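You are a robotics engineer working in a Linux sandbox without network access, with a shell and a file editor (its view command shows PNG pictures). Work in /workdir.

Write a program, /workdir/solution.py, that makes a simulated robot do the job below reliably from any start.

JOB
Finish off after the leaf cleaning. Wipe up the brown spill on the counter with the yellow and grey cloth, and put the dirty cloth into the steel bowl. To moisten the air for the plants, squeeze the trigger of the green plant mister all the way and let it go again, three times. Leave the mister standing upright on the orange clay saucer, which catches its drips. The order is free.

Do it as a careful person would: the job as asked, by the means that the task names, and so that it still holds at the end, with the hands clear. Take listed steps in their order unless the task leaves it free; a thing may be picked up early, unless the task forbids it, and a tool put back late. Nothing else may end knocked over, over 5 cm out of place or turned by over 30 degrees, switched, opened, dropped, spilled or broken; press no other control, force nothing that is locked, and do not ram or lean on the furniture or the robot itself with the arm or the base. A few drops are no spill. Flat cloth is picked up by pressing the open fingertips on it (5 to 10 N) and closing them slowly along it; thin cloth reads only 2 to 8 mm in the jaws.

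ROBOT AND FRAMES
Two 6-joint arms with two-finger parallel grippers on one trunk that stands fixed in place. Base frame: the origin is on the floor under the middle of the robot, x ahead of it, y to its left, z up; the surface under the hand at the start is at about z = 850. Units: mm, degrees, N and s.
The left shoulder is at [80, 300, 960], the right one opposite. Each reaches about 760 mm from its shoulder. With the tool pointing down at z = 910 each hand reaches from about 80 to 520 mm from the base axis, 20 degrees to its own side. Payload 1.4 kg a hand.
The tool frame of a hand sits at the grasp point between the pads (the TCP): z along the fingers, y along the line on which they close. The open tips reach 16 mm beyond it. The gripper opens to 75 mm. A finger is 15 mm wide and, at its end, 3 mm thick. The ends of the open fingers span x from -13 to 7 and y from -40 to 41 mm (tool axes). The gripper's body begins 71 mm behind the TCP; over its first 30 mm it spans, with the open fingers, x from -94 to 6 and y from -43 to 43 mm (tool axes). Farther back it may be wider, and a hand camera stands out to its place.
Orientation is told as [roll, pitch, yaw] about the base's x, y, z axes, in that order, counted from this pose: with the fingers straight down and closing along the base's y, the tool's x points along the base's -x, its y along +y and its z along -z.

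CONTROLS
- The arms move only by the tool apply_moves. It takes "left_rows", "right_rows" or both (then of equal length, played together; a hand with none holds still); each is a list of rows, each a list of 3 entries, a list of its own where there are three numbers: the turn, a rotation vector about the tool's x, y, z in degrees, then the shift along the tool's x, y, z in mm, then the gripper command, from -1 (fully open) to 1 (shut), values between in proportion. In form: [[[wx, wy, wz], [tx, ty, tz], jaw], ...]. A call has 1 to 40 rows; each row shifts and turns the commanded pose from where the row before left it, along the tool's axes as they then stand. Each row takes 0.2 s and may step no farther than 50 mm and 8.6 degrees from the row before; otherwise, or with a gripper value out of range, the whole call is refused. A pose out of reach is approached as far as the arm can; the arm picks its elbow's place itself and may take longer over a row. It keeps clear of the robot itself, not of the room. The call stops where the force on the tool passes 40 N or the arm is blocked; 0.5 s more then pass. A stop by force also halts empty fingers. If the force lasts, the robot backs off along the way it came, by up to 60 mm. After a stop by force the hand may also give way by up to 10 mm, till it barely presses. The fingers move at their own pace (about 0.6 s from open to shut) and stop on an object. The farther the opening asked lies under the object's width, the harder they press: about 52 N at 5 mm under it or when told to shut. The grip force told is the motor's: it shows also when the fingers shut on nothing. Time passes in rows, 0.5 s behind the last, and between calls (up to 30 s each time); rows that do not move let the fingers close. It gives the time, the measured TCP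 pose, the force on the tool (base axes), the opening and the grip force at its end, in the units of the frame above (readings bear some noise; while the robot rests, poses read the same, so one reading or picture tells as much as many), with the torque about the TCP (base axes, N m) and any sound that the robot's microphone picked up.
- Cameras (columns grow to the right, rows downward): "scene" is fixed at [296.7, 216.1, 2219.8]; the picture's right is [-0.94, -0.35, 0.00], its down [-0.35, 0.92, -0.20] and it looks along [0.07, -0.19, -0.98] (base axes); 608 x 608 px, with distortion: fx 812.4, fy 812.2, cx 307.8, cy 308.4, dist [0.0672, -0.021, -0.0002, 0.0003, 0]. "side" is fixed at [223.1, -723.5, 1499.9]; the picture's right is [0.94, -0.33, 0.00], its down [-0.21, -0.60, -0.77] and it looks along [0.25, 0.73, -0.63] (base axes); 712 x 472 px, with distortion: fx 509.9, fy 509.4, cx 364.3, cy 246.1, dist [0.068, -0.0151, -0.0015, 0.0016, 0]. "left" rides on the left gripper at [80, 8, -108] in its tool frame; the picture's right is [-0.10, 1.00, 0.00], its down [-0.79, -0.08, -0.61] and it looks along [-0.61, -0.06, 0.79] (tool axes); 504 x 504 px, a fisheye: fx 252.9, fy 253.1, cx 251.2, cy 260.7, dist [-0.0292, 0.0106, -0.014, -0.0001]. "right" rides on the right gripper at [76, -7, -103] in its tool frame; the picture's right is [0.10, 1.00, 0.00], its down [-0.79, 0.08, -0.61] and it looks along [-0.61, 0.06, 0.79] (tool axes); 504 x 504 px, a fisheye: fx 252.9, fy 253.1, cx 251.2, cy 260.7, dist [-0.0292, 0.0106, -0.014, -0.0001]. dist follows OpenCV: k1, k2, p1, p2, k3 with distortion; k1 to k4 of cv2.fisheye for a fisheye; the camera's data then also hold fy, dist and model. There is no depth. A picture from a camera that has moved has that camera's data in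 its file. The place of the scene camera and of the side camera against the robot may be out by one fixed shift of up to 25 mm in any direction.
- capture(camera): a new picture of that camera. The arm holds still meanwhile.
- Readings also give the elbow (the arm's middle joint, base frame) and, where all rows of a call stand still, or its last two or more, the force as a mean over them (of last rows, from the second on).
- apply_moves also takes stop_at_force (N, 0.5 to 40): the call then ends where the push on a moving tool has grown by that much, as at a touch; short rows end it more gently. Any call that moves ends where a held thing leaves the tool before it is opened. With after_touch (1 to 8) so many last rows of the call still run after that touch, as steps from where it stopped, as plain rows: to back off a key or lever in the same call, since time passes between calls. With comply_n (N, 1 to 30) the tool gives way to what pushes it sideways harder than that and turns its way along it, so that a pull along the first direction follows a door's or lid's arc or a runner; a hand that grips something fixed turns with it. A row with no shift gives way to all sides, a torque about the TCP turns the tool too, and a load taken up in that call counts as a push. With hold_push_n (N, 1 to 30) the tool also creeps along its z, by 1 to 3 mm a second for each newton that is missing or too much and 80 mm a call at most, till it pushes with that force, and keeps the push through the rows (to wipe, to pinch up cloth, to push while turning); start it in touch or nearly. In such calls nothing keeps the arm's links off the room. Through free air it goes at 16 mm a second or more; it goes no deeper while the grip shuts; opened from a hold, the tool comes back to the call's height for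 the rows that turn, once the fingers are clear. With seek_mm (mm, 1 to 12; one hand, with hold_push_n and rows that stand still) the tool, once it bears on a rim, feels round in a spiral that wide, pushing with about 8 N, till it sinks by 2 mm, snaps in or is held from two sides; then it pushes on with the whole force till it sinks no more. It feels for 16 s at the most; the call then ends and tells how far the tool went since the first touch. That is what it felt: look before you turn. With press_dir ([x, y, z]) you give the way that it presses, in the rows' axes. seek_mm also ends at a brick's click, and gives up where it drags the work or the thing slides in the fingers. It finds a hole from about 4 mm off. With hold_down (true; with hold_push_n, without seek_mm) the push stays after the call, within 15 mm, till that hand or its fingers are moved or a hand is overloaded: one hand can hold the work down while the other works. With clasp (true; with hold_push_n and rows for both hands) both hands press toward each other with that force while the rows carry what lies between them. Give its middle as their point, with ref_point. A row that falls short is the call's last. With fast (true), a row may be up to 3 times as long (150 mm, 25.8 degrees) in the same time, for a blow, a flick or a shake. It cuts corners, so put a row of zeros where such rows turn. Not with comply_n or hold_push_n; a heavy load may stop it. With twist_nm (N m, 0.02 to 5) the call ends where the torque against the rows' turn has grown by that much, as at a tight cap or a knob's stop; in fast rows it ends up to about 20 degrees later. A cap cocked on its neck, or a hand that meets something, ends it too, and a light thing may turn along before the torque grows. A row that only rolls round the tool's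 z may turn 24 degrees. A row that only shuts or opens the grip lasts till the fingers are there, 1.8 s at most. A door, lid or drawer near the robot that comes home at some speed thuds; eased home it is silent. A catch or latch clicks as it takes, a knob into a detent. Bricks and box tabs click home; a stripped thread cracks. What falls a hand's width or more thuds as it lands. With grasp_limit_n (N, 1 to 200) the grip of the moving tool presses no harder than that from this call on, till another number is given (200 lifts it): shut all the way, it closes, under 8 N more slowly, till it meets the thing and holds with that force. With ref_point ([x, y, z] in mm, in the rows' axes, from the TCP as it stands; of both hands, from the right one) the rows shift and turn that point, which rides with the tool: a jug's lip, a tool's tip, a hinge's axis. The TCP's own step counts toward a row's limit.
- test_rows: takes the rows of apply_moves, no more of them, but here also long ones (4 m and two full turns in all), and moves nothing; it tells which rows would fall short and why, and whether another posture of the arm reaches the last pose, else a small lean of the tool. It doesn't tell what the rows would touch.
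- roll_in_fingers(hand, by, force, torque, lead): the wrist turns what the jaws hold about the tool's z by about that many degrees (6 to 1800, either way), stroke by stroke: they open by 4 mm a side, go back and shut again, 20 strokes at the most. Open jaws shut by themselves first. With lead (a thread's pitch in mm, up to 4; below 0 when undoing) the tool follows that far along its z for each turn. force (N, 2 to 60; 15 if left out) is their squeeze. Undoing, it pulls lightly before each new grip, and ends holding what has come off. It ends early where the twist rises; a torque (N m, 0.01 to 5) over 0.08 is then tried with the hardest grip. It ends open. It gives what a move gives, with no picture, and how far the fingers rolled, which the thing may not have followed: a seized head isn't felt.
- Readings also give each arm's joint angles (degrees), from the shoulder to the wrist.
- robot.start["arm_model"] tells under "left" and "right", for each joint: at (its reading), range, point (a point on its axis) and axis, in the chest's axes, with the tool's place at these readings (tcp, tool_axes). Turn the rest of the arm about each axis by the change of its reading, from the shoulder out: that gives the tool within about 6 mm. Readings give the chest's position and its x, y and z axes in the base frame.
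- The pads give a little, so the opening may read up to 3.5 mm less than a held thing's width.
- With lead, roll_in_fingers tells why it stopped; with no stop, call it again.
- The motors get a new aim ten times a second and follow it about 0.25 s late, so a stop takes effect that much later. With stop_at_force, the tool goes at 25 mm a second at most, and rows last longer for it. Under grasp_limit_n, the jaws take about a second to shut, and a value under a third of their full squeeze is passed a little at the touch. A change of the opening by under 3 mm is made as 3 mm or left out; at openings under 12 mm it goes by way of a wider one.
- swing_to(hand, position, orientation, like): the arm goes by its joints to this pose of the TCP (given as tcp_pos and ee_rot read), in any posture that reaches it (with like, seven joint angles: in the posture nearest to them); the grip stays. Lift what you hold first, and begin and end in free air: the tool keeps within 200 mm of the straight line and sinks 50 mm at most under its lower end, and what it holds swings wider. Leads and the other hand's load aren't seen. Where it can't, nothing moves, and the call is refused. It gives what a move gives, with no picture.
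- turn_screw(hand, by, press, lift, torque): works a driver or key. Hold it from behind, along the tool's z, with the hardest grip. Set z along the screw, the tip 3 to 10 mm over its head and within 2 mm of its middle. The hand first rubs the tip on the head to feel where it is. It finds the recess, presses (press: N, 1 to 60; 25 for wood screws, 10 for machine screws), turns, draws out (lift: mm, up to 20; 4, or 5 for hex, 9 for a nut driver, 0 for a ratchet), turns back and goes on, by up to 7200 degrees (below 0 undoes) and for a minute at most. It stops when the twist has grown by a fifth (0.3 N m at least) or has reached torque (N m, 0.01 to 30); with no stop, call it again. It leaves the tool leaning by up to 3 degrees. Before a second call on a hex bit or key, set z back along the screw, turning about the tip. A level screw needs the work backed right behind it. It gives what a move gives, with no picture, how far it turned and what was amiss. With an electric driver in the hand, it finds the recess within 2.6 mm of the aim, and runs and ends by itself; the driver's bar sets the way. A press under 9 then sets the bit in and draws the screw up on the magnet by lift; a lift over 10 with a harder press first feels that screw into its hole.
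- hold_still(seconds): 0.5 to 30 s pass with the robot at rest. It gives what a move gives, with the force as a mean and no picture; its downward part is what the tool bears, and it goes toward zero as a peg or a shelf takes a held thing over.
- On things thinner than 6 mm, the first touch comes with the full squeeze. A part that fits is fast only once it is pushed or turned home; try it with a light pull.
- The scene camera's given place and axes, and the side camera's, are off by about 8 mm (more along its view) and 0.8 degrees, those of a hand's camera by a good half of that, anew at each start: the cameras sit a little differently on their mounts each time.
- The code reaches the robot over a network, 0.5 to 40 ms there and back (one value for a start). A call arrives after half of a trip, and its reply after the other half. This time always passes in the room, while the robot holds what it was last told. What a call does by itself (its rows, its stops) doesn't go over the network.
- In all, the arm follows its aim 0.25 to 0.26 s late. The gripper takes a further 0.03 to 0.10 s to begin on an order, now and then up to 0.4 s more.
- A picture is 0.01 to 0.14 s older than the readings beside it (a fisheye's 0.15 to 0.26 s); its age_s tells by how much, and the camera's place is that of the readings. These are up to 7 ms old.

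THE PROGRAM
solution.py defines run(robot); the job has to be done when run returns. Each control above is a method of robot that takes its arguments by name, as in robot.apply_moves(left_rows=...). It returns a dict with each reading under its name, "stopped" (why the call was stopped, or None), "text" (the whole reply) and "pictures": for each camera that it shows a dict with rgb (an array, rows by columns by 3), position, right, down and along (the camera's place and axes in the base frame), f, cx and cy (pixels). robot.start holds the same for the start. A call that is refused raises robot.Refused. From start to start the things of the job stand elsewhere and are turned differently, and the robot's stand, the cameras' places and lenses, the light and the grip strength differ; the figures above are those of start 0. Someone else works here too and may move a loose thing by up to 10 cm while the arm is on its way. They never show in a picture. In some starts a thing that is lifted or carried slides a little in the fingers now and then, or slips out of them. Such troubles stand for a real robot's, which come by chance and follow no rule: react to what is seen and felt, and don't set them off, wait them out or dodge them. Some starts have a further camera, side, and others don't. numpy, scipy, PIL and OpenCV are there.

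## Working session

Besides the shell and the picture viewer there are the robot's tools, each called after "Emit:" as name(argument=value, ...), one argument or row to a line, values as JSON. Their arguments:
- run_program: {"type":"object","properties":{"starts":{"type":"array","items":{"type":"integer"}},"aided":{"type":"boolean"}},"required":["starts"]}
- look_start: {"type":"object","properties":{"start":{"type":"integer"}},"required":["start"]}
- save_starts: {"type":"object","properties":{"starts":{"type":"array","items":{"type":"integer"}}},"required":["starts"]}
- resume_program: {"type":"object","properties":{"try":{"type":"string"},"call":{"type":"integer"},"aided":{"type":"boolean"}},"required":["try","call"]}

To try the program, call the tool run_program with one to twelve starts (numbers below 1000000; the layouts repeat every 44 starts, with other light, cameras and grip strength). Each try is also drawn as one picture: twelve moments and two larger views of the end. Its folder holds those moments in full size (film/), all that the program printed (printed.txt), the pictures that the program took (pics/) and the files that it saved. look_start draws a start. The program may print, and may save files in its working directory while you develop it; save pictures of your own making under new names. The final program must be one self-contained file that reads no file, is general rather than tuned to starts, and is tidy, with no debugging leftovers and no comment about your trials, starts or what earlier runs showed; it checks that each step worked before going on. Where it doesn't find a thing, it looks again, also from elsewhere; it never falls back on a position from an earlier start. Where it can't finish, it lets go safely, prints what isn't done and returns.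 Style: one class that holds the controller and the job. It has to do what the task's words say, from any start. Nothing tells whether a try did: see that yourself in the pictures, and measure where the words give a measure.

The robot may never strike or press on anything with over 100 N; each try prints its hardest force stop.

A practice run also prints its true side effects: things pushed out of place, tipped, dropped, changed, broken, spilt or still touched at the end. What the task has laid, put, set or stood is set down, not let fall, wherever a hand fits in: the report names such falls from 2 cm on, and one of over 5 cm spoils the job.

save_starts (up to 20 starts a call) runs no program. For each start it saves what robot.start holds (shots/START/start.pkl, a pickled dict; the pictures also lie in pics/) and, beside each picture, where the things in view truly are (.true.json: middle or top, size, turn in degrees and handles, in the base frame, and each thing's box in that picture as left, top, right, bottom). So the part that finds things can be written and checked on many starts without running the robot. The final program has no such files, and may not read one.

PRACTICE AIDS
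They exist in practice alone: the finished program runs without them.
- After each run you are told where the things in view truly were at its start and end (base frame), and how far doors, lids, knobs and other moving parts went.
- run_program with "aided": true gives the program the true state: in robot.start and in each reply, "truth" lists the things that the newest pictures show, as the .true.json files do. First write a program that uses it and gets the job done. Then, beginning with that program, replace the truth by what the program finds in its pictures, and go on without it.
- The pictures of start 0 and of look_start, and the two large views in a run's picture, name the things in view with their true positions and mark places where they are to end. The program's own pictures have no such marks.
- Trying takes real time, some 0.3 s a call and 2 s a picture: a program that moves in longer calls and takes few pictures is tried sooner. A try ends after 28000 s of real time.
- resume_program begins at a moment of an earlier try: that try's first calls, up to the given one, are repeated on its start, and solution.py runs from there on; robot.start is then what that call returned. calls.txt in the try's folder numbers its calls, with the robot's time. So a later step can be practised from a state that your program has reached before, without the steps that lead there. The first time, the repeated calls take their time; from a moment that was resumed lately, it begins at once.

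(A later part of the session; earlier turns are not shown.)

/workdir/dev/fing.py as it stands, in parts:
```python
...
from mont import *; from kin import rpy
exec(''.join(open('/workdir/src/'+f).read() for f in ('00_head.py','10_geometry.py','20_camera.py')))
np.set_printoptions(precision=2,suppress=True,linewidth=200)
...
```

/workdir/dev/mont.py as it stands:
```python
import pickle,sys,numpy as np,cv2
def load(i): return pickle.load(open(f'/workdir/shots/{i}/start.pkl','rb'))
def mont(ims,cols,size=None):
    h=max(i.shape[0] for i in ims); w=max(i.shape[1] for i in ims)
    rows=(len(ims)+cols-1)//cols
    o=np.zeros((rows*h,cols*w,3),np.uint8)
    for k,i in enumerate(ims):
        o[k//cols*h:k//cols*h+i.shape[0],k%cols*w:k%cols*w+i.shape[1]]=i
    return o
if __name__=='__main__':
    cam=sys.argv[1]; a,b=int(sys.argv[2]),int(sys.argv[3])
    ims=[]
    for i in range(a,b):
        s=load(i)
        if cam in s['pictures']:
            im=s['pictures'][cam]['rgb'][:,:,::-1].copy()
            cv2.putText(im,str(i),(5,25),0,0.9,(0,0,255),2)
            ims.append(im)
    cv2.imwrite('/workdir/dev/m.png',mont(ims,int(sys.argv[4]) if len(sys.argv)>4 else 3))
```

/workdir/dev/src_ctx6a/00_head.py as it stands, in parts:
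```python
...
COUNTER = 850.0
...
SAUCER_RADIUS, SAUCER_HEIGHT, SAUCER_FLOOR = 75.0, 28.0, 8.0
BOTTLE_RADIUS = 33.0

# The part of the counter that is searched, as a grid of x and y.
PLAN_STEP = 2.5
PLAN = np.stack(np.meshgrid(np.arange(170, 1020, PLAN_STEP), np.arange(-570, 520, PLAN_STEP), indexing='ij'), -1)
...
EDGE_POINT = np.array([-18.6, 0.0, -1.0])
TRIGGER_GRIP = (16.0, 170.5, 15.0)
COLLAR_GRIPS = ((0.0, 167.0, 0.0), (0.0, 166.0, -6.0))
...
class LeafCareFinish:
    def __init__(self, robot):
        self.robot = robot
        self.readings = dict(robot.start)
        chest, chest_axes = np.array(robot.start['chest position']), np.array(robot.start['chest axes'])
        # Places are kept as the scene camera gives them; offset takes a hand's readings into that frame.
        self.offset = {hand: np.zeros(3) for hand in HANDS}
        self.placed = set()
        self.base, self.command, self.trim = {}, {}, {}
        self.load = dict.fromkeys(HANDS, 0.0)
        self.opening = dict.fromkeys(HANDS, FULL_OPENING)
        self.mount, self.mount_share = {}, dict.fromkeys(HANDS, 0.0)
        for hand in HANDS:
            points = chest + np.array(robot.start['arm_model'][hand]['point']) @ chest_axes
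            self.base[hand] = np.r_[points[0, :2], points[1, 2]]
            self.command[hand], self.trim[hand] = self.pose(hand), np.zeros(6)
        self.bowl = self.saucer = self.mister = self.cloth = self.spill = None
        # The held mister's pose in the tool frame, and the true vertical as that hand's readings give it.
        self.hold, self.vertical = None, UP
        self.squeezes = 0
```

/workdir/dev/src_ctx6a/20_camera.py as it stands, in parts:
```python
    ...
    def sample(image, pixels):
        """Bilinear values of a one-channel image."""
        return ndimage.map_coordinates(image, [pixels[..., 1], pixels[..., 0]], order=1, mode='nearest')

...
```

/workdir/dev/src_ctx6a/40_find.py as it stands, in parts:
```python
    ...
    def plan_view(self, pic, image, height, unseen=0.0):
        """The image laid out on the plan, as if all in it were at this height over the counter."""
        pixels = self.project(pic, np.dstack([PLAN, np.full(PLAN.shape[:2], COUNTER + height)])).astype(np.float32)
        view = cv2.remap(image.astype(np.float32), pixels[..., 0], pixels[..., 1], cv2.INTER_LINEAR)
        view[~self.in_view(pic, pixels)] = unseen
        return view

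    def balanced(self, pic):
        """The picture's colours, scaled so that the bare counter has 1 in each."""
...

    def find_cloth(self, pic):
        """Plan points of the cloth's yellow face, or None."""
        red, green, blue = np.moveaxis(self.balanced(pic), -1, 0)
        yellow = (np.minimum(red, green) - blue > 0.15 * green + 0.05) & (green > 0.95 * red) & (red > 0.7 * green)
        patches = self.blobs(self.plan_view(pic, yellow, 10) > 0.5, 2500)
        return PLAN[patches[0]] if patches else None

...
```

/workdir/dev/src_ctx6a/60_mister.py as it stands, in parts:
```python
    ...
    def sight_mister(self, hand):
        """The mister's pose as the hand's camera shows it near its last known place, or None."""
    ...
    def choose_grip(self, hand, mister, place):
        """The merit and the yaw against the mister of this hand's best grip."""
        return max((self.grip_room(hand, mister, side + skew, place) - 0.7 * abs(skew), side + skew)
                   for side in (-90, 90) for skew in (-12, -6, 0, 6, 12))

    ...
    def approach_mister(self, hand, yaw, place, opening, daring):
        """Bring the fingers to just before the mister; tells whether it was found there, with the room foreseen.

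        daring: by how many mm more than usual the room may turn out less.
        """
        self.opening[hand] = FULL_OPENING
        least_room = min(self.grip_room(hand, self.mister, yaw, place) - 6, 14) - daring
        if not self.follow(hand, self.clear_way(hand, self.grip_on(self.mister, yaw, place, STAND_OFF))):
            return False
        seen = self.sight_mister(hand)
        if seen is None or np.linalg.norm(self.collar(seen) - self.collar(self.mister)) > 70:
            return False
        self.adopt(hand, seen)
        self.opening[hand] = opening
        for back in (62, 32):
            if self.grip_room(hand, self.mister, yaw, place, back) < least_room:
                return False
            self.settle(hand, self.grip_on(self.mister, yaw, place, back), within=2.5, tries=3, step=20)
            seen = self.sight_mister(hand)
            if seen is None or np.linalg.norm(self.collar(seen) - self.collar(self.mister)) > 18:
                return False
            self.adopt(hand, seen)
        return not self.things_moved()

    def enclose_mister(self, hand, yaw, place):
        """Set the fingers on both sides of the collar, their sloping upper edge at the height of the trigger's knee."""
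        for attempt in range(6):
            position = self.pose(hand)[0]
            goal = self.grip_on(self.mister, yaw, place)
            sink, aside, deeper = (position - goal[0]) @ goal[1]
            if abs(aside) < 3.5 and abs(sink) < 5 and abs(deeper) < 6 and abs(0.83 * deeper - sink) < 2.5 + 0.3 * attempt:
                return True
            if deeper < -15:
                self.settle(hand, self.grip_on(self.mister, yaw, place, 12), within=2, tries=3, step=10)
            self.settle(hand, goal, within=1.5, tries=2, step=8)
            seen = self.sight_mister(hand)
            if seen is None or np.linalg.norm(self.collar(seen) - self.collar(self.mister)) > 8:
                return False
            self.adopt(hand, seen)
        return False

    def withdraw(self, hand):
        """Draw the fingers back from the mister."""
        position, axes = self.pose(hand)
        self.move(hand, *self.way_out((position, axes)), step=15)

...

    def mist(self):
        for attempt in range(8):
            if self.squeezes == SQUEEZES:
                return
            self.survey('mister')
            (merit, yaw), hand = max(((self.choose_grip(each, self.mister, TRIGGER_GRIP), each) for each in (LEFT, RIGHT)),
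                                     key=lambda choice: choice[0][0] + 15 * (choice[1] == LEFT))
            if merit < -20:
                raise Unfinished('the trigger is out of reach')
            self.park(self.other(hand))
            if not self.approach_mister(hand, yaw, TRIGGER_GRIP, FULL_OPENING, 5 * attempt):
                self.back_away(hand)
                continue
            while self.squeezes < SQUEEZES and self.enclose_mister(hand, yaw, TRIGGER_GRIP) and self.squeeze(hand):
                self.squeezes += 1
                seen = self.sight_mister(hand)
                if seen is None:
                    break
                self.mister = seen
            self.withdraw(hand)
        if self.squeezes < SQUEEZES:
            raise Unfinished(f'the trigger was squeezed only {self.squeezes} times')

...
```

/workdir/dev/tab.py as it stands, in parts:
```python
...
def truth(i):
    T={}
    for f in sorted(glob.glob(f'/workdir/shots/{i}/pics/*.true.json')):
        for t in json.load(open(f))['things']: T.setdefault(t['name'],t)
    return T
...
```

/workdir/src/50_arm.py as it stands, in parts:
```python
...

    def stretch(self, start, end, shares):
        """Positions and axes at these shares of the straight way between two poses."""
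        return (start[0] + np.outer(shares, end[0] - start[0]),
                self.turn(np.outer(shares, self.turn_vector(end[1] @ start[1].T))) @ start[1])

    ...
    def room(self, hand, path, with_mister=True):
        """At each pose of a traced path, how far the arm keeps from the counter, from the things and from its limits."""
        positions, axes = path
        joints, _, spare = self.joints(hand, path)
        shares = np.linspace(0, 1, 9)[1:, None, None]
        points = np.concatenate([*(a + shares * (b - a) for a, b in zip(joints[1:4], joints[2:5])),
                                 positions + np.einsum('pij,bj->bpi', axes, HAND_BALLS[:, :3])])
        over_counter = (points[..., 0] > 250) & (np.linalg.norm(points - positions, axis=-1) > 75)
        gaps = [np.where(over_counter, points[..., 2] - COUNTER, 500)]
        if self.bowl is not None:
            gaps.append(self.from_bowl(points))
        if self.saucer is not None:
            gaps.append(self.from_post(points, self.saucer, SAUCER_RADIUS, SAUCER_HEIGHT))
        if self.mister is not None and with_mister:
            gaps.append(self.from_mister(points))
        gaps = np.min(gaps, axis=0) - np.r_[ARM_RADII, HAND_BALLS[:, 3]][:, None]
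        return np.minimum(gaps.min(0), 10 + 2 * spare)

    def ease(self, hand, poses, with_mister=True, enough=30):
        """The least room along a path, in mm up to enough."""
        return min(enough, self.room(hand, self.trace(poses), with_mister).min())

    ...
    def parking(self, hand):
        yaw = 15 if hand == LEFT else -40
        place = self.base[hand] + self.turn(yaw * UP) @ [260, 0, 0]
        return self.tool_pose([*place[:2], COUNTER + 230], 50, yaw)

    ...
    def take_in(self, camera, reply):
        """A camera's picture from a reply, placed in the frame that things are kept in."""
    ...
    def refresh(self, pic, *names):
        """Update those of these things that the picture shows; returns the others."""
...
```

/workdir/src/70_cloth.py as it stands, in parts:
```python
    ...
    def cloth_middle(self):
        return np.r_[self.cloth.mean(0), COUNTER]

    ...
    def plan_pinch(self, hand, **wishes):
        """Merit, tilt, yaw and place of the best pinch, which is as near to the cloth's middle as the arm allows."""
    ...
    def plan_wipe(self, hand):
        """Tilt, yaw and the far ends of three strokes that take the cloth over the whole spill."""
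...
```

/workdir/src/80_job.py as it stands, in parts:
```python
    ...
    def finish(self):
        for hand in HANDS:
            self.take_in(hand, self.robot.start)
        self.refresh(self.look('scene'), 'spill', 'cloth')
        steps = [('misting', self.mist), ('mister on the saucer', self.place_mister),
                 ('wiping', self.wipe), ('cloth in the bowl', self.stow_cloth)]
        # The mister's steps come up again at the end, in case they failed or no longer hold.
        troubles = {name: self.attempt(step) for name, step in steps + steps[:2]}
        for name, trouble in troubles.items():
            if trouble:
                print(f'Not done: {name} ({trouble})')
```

View /workdir/dev/m.png

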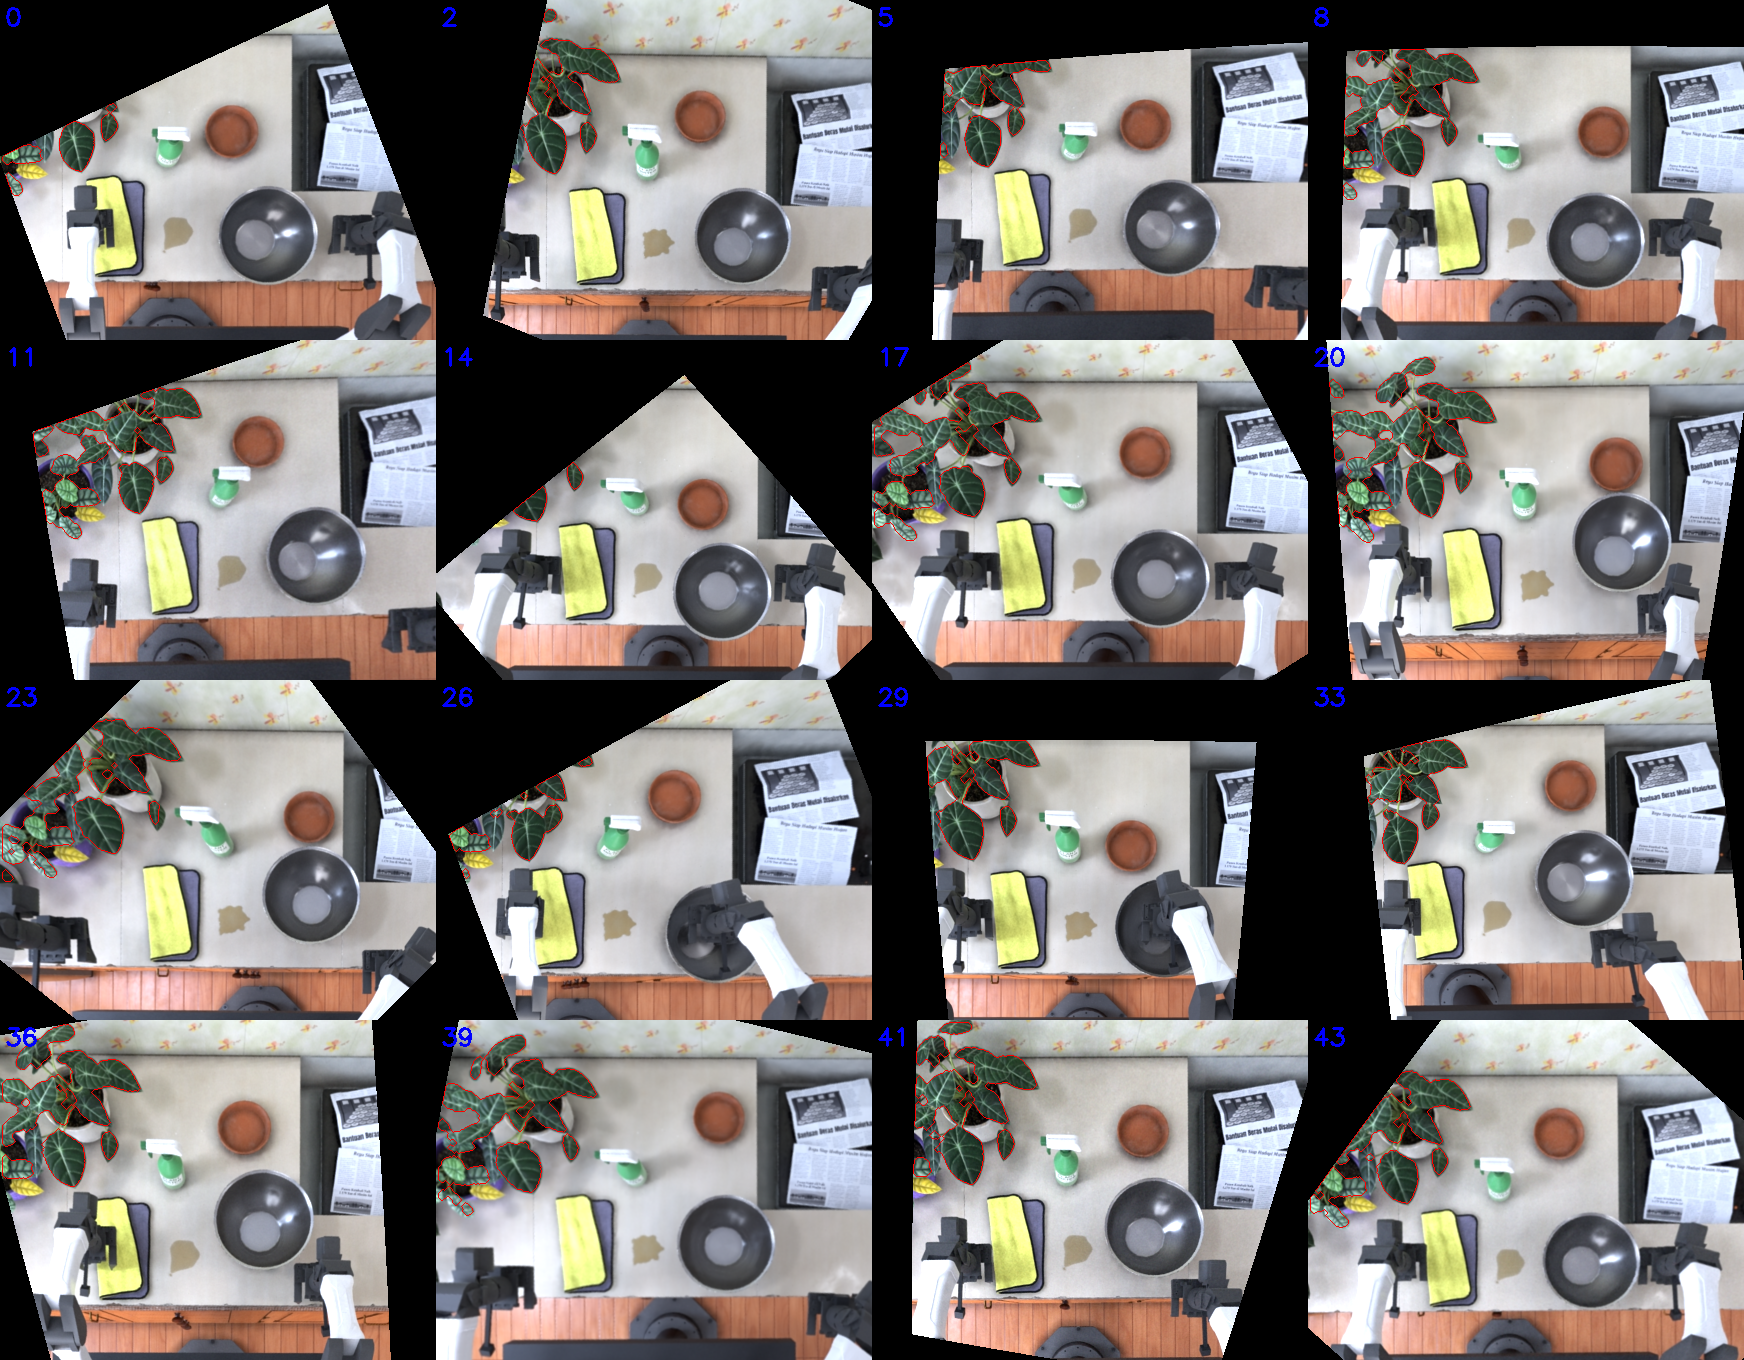

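```bash
cd /workdir && cat > dev/ed.py <<'E'
def sub(f,a,b):
    f='/workdir/src/'+f; s=open(f).read(); assert s.count(a)==1,(f,a,s.count(a)); open(f,'w').write(s.replace(a,b))
E
python - <<'E'
import sys; sys.path.insert(0,'/workdir/dev')
from ed import sub
sub('00_head.py','BOTTLE_RADIUS = 33.0\n','BOTTLE_RADIUS = 33.0\nLEAF_HEIGHT, LEAF_SPREAD = 180.0, 70.0\n')
sub('00_head.py','TRIGGER_GRIP = (16.0, 170.5, 15.0)','TRIGGER_GRIP = (16.0, 172.2, 15.0)')
sub('00_head.py','self.cloth = self.spill = None','self.cloth = self.spill = self.leaves = None')
sub('40_find.py','''    def find_cloth(self''','''    def find_leaves(self, pic):
        """On the plan, how far each place is from the plants' leaves; None till the mister can be told from them."""
        if self.mister is None:
            return None
        red, green, blue = np.moveaxis(cv2.GaussianBlur(self.balanced(pic), (0, 0), 1.5), -1, 0)
        leafy = self.plan_view(pic, (green > 1.12 * red + 0.01) & (green > 1.03 * blue), LEAF_HEIGHT) > 0.5
        leafy &= np.linalg.norm(PLAN - self.mister[0][:2], axis=-1) > 110
        leafy = ndimage.binary_opening(ndimage.binary_closing(leafy, iterations=2), iterations=3)
        return ndimage.distance_transform_edt(~leafy) * PLAN_STEP if leafy.any() else None

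    def find_cloth(self''')
sub('50_arm.py','''    def stretch(self''','''    def from_leaves(self, points):
        cells = (points[..., :2] - PLAN[0, 0]) / PLAN_STEP
        beyond = abs(points[..., 2] - COUNTER - LEAF_HEIGHT) - LEAF_SPREAD
        return np.hypot(self.sample(self.leaves, cells[..., ::-1]), np.maximum(beyond, 0))

    def stretch(self''')
sub('50_arm.py','''        if self.mister is not None and with_mister:
''','''        if self.leaves is not None:
            gaps.append(self.from_leaves(points))
        if self.mister is not None and with_mister:
''')
sub('80_job.py',"'spill', 'cloth')","'spill', 'cloth', 'mister', 'leaves')")
sub('60_mister.py','< 2.5 + 0.3 * attempt','< 2.2 + 0.3 * attempt')
sub('60_mister.py','''                seen = self.sight_mister(hand)
                if seen is None:
                    break
                self.mister = seen
            self.withdraw(hand)
''','''                if not self.await_mister(hand):
                    break
            self.withdraw(hand)
''')
sub('60_mister.py','''    def mist(self):''','''    def await_mister(self, hand):
        """Look till the mister no longer rocks; tells whether it was seen standing."""
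        for _ in range(5):
            seen = self.sight_mister(hand)
            if seen is None:
                return False
            if seen[1][:, 2] @ self.mister[1][:, 2] > np.cos(np.radians(2.5)):
                self.mister = seen
                return True
            self.robot.hold_still(seconds=2)
        return False

    def mist(self):''')
E
sh dev/b.sh; cat dev/plan.py; python dev/tab.py | cut -c1-125
```

```text
exec(open('/workdir/dev/core.py').read())
import time
class R: pass
note=lambda *a:None
for i in (map(int,sys.argv[1:]) if sys.argv[1:] else range(44)):
    s=load(i); r=R(); r.start=s; J=LeafCareFinish(r); T=truth(i); t=time.time()
    c=lambda n:np.r_[T[n]['centre'][:2],850.]
    p=s['pictures']['scene']; J.refresh(p,'cloth','spill')
    J.bowl,J.saucer,J.mister=c('steel mixing bowl'),c('plant saucer'),(c('plant mister'),J.turn(90*UP))
    tr=J.choose_grip(LEFT,J.mister,TRIGGER_GRIP)[0]
    h,yaw,pl,st=J.plan_placing(0); out=''
    if st:
        J.mister=(st[0],J.held_at(J.planned_hold(yaw,pl),st[0],st[1][0])[1]@J.planned_hold(yaw,pl)[1]); out='stage %s %s'%(st[0][:2],st[1][0]); h,yaw,pl,st=J.plan_placing(4)
    hold=J.planned_hold(yaw,pl); spot=J.saucer+8*UP; P=J.grip_on(J.mister,yaw,pl); J.pose=lambda hand:(P[0]+45*UP,P[1])
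    sts=J.stances(h,hold,spot); m,stance,way=J.carry_way(h,hold,spot,sts)
    print(i,'trig %.0f'%tr,h,yaw,pl[2],'take %.0f'%J.choose_grip(h,J.mister,pl)[0],'leave %.0f'%sts[0][0],'carry %.0f'%m,np.array(stance).round(),'h',[round((w[0]+w[1]@hold[0])[2]-850) for w in way],'bowl %.0f'%J.bowl_way(RIGHT)[0],out,st or '','%.0fs'%(time.time()-t))
 0 cl  457  240 bowl  418 -163 mis  660   90  931 -90.0 sau  722  -90 L  396  302  884 R  378 -408  885 True  296  216 2219 8
 1 cl  457  190 bowl  422 -210 mis  660   40  931 -90.0 sau  782 -128 L  398  297  886 R  388 -221  885 True  376  -50 1936 5
 2 cl  457  140 bowl  431 -269 mis  660  -10  931 -90.0 sau  810 -165 L  305  300 1033 R  236 -462 1033 True  197  -34 1920 5
 3 cl  457  190 bowl  450 -220 mis  660   40  931 -90.0 sau  756 -255 L  305  300 1032 R  237 -461 1033 True  366 -198 1951 5
 4 cl  457  190 bowl  418 -194 mis  660   40  931 -90.0 sau  743 -140 L  399  297  886 R  379 -408  885 True  238  164 1858 6
 5 cl  457  140 bowl  419 -259 mis  660  -10  931 -90.0 sau  725 -223 L  305  300 1032 R  235 -461 1033 True  405  125 1937 5
 6 cl  457  140 bowl  443 -239 mis  660  -10  931 -90.0 sau  785 -216 L  305  300 1033 R  234 -460 1034 True  285 -341 2289 7
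 7 cl  457  190 bowl  417 -207 mis  660   40  931 -90.0 sau  741 -194 L  396  297  888 R  387 -221  887 True  352  261 1897 5
 8 cl  457  190 bowl  412 -197 mis  660   40  931 -90.0 sau  732 -234 L  399  300  885 R  378 -407  885 True  404  -67 1970 5
 9 cl  457  190 bowl  452 -197 mis  660   40  931 -90.0 sau  804 -106 L  398  299  885 R  378 -406  883 True  296 -151 1888 6
10 cl  457  140 bowl  465 -271 mis  660  -10  931 -90.0 sau  793 -214 L  306  303 1033 R  237 -460 1034 True  403 -216 1964 4
11 cl  457   90 bowl  464 -286 mis  660  -60  931 -90.0 sau  811 -171 L  306  299 1033 R  236 -462 1034 True  380  151 1942 5
12 cl  457   90 bowl  450 -320 mis  660  -60  931 -90.0 sau  812 -182 L  305  299 1033 R  238 -463 1034 True  415  -65 1973 4
13 cl  457  140 bowl  453 -245 mis  660  -10  931 -90.0 sau  723 -169 L  305  300 1033 R  236 -463 1034 True  292 -157 1936 5
14 cl  457  190 bowl  402 -201 mis  660   40  931 -90.0 sau  655 -154 L  397  299  883 R  378 -409  884 True  417 -112 1904 6
15 cl  457   90 bowl  462 -311 mis  660  -60  931 -90.0 sau  819 -245 L  305  302 1033 R  237 -463 1034 True  516  191 2315 8
16 cl  457  190 bowl  425 -195 mis  660   40  931 -90.0 sau  797  -94 L  397  302  884 R  378 -407  883 True  403 -275 1889 5
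17 cl  457  190 bowl  423 -198 mis  660   40  931 -90.0 sau  788 -163 L  398  297  885 R  377 -410  885 True  415 -122 1945 5
18 cl  457   90 bowl  477 -295 mis  660  -60  931 -90.0 sau  830 -190 L  305  302 1033 R  238 -460 1033 True  304  -24 1963 5
19 cl  457  190 bowl  450 -220 mis  660   40  931 -90.0 sau  773 -150 L  306  299 1033 R  236 -462 1034 True  377 -211 1957 5
20 cl  457  140 bowl  521 -265 mis  660  -10  931 -90.0 sau  772 -268 L  397  303  886 R  293 -378  884 True  103  -29 2275 8
21 cl  457  190 bowl  450 -220 mis  660   40  931 -90.0 sau  761 -150 L  309  301 1032 R  237 -460 1033 True  419   49 1961 6
22 cl  457  190 bowl  420 -221 mis  660   40  931 -90.0 sau  724 -244 L  397  299  885 R  387 -222  885 True  232  136 1938 5
23 cl  457  140 bowl  487 -277 mis  660  -10  931 -90.0 sau  739 -268 L  306  302 1032 R  237 -463 1034 True  267 -273 1918 5
24 cl  457  190 bowl  475 -212 mis  660   40  931 -90.0 sau  792 -167 L  398  302  887 R  377 -411  885 True  265  -49 1899 6
25 cl  457  190 bowl  450 -220 mis  660   40  931 -90.0 sau  708 -228 L  306  300 1032 R  243 -465 1033 True  151 -149 1874 6
26 cl  457  190 bowl  400 -216 mis  660   40  931 -90.0 sau  800 -143 L  398  297  886 R  386 -219  885 True  238  360 2228 8
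27 cl  457  140 bowl  471 -267 mis  660  -10  931 -90.0 sau  827 -197 L  303  302 1032 R  235 -459 1034 True  293  270 2272 8
28 cl  457  190 bowl  450 -220 mis  660   40  931 -90.0 sau  695 -241 L  305  300 1033 R  238 -461 1033 True  211   24 1905 5
29 cl  457  190 bowl  414 -218 mis  660   40  931 -90.0 sau  670 -141 L  397  302  885 R  388 -221  884 True  255  -32 1897 6
30 cl  457  190 bowl  408 -206 mis  660   40  931 -90.0 sau  718 -217 L  398  302  890 R  393 -222  888 True  243  254 2285 8
31 cl  457   90 bowl  450 -320 mis  660  -60  931 -90.0 sau  832 -219 L  309  299 1033 R  238 -462 1034 True  393 -113 1980 5
32 cl  457  190 bowl  418 -215 mis  660   40  931 -90.0 sau  748 -248 L  399  302  887 R  387 -220  886 True  368 -104 1980 5
33 cl  457  190 bowl  538 -197 mis  660   40  931 -90.0 sau  817 -205 L  398  299  886 R  307 -298  884 True  467  229 1961 6
34 cl  457  240 bowl  501 -170 mis  660   90  931 -90.0 sau  788  -55 L  396  300  886 R  379 -410  885 True  322  -87 1900 6
35 cl  507  240 bowl  511 -161 mis  710   90  931 -90.0 sau  783 -198 L  398  299  884 R  302 -297  884 True  423 -197 1943 5
36 cl  457  240 bowl  509 -156 mis  660   90  931 -90.0 sau  793 -109 L  399  300  885 R  305 -302  884 True  170  -47 2233 8
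37 cl  457  140 bowl  513 -261 mis  660  -10  931 -90.0 sau  778 -254 L  396  299  885 R  292 -378  884 True  393  -43 1966 5
38 cl  457   90 bowl  546 -319 mis  660  -60  931 -90.0 sau  826 -244 L  397  302  885 R  306 -300  884 True  107  -86 2260 8
39 cl  457  190 bowl  450 -220 mis  660   40  931 -90.0 sau  821 -206 L  305  299 1032 R  237 -461 1033 True  405 -168 1979 4
40 cl  457  190 bowl  468 -205 mis  660   40  931 -90.0 sau  794 -148 L  397  299  887 R  380 -410  886 True  409 -182 1930 4
41 cl  507  190 bowl  526 -189 mis  710   40  931 -90.0 sau  827 -181 L  396  302  885 R  303 -301  885 True  290   16 1923 6
42 cl  507  240 bowl  509 -160 mis  710   90  931 -90.0 sau  794 -164 L  396  302  885 R  306 -298  884 True  441    3 1954 6
43 cl  457  190 bowl  433 -204 mis  660   40  931 -90.0 sau  820 -137 L  394  299  891 R  378 -407  885 True  327   24 1919 4
```

```bash
cd /workdir && cat dev/core.py | head -20; cat > dev/pp.py <<'E'
exec(open('/workdir/dev/core.py').read())
class R: pass
note=lambda *a:None
for i in (map(int,sys.argv[1:]) if sys.argv[1:] else range(44)):
    s=load(i); r=R(); r.start=s; J=LeafCareFinish(r); T=truth(i)
    p=J.take_in('scene',s); J.refresh(p,'cloth','spill','bowl','saucer','mister','leaves')
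    out=[]
    tr=J.choose_grip(LEFT,J.mister,TRIGGER_GRIP)[0]; pk=J.ease(LEFT,[J.parking(LEFT)])
    J.mister=(J.saucer,J.mister[1])
    for lv in (J.leaves,None):
        J.leaves=lv; w=J.plan_wipe(LEFT); m,t,y,pl=J.plan_pinch(LEFT,tilts=(w[1],),near=w[2]); out.append('wipe %.0f %d %d pinch %.0f %d %.0f %s'%(w[0],w[1],w[2],m,t,y,(pl-J.cloth_middle())[:2].round()))
    print(i,'trig %.0f park %.0f'%(tr,pk),' | '.join(out))
E
OMP_NUM_THREADS=1 python dev/pp.py 0 2 8 11 12 14 20 23 26 31 33 35 38 41
```

```text
import sys,glob; sys.path.insert(0,'/workdir/dev')
from mont import *; from tab import truth
exec(''.join(open(f).read() for f in sorted(glob.glob('/workdir/src/*.py'))))
note=print
np.set_printoptions(precision=1,suppress=True,linewidth=200)
def overlay(J,pic,parts,pose,others=(),S=2,im=None,col=(0,0,255)):
    if im is None: im=cv2.resize(pic['rgb'][:,:,::-1],None,fx=S,fy=S,interpolation=cv2.INTER_CUBIC)
    o,A=pose; pts,_=J.silhouette((pic['position']-o)@A,parts,[(p-o)@A for p in others],2.0)
    for u in J.project(pic,pts@A.T+o): cv2.circle(im,tuple(((u+.5)*S*8-4).astype(int)),5,col,-1,cv2.LINE_AA,3)
    return im
import json
def rpic(run,name):
    f=glob.glob('/workdir/runs/%s*/pics/%s.png'%(run,name))[0]
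    p=json.load(open(f[:-4]+'.json')); p['rgb']=cv2.imread(f)[:,:,::-1].copy(); p['position']=np.array(p['position']); return p
0 trig 25 park 30 wipe 25 35 -90 pinch 26 35 -89 [0. 0.] | wipe 25 35 -90 pinch 26 35 -89 [0. 0.]
2 trig 25 park 30 wipe 25 35 -90 pinch 26 35 -88 [0. 0.] | wipe 25 35 -90 pinch 26 35 -88 [0. 0.]
8 trig 25 park 30 wipe 20 35 -90 pinch 26 35 -85 [0. 0.] | wipe 20 35 -90 pinch 26 35 -85 [0. 0.]
11 trig 25 park 30 wipe 12 35 -90 pinch 26 35 -87 [0. 0.] | wipe 12 35 -90 pinch 26 35 -87 [0. 0.]
12 trig 25 park 30 wipe 20 35 -90 pinch 26 35 -84 [0. 0.] | wipe 20 35 -90 pinch 26 35 -84 [0. 0.]
14 trig 22 park 30 wipe 22 35 -90 pinch 26 35 -83 [0. 0.] | wipe 22 35 -90 pinch 26 35 -83 [0. 0.]
20 trig 25 park 30 wipe 27 35 -90 pinch 26 35 -81 [0. 0.] | wipe 27 35 -90 pinch 26 35 -81 [0. 0.]
23 trig 25 park 30 wipe 30 35 -90 pinch 26 35 -86 [0. 0.] | wipe 30 35 -90 pinch 26 35 -86 [0. 0.]
26 trig 23 park 30 wipe 22 35 -90 pinch 26 35 -84 [0. 0.] | wipe 22 35 -90 pinch 26 35 -84 [0. 0.]
31 trig 25 park 30 wipe 25 35 -90 pinch 26 35 -87 [0. 0.] | wipe 25 35 -90 pinch 26 35 -87 [0. 0.]
33 trig 20 park 30 wipe 25 35 -90 pinch 26 35 -84 [0. 0.] | wipe 25 35 -90 pinch 26 35 -84 [0. 0.]
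35 trig 25 park 30 wipe 20 35 -90 pinch 25 35 -88 [0. 0.] | wipe 20 35 -90 pinch 25 35 -88 [0. 0.]
38 trig 25 park 30 wipe 22 35 -80 pinch 26 35 -85 [0. 0.] | wipe 22 35 -80 pinch 26 35 -85 [0. 0.]
41 trig 25 park 30 wipe 17 35 -90 pinch 26 35 -83 [0. 0.] | wipe 17 35 -90 pinch 26 35 -83 [0. 0.]
```

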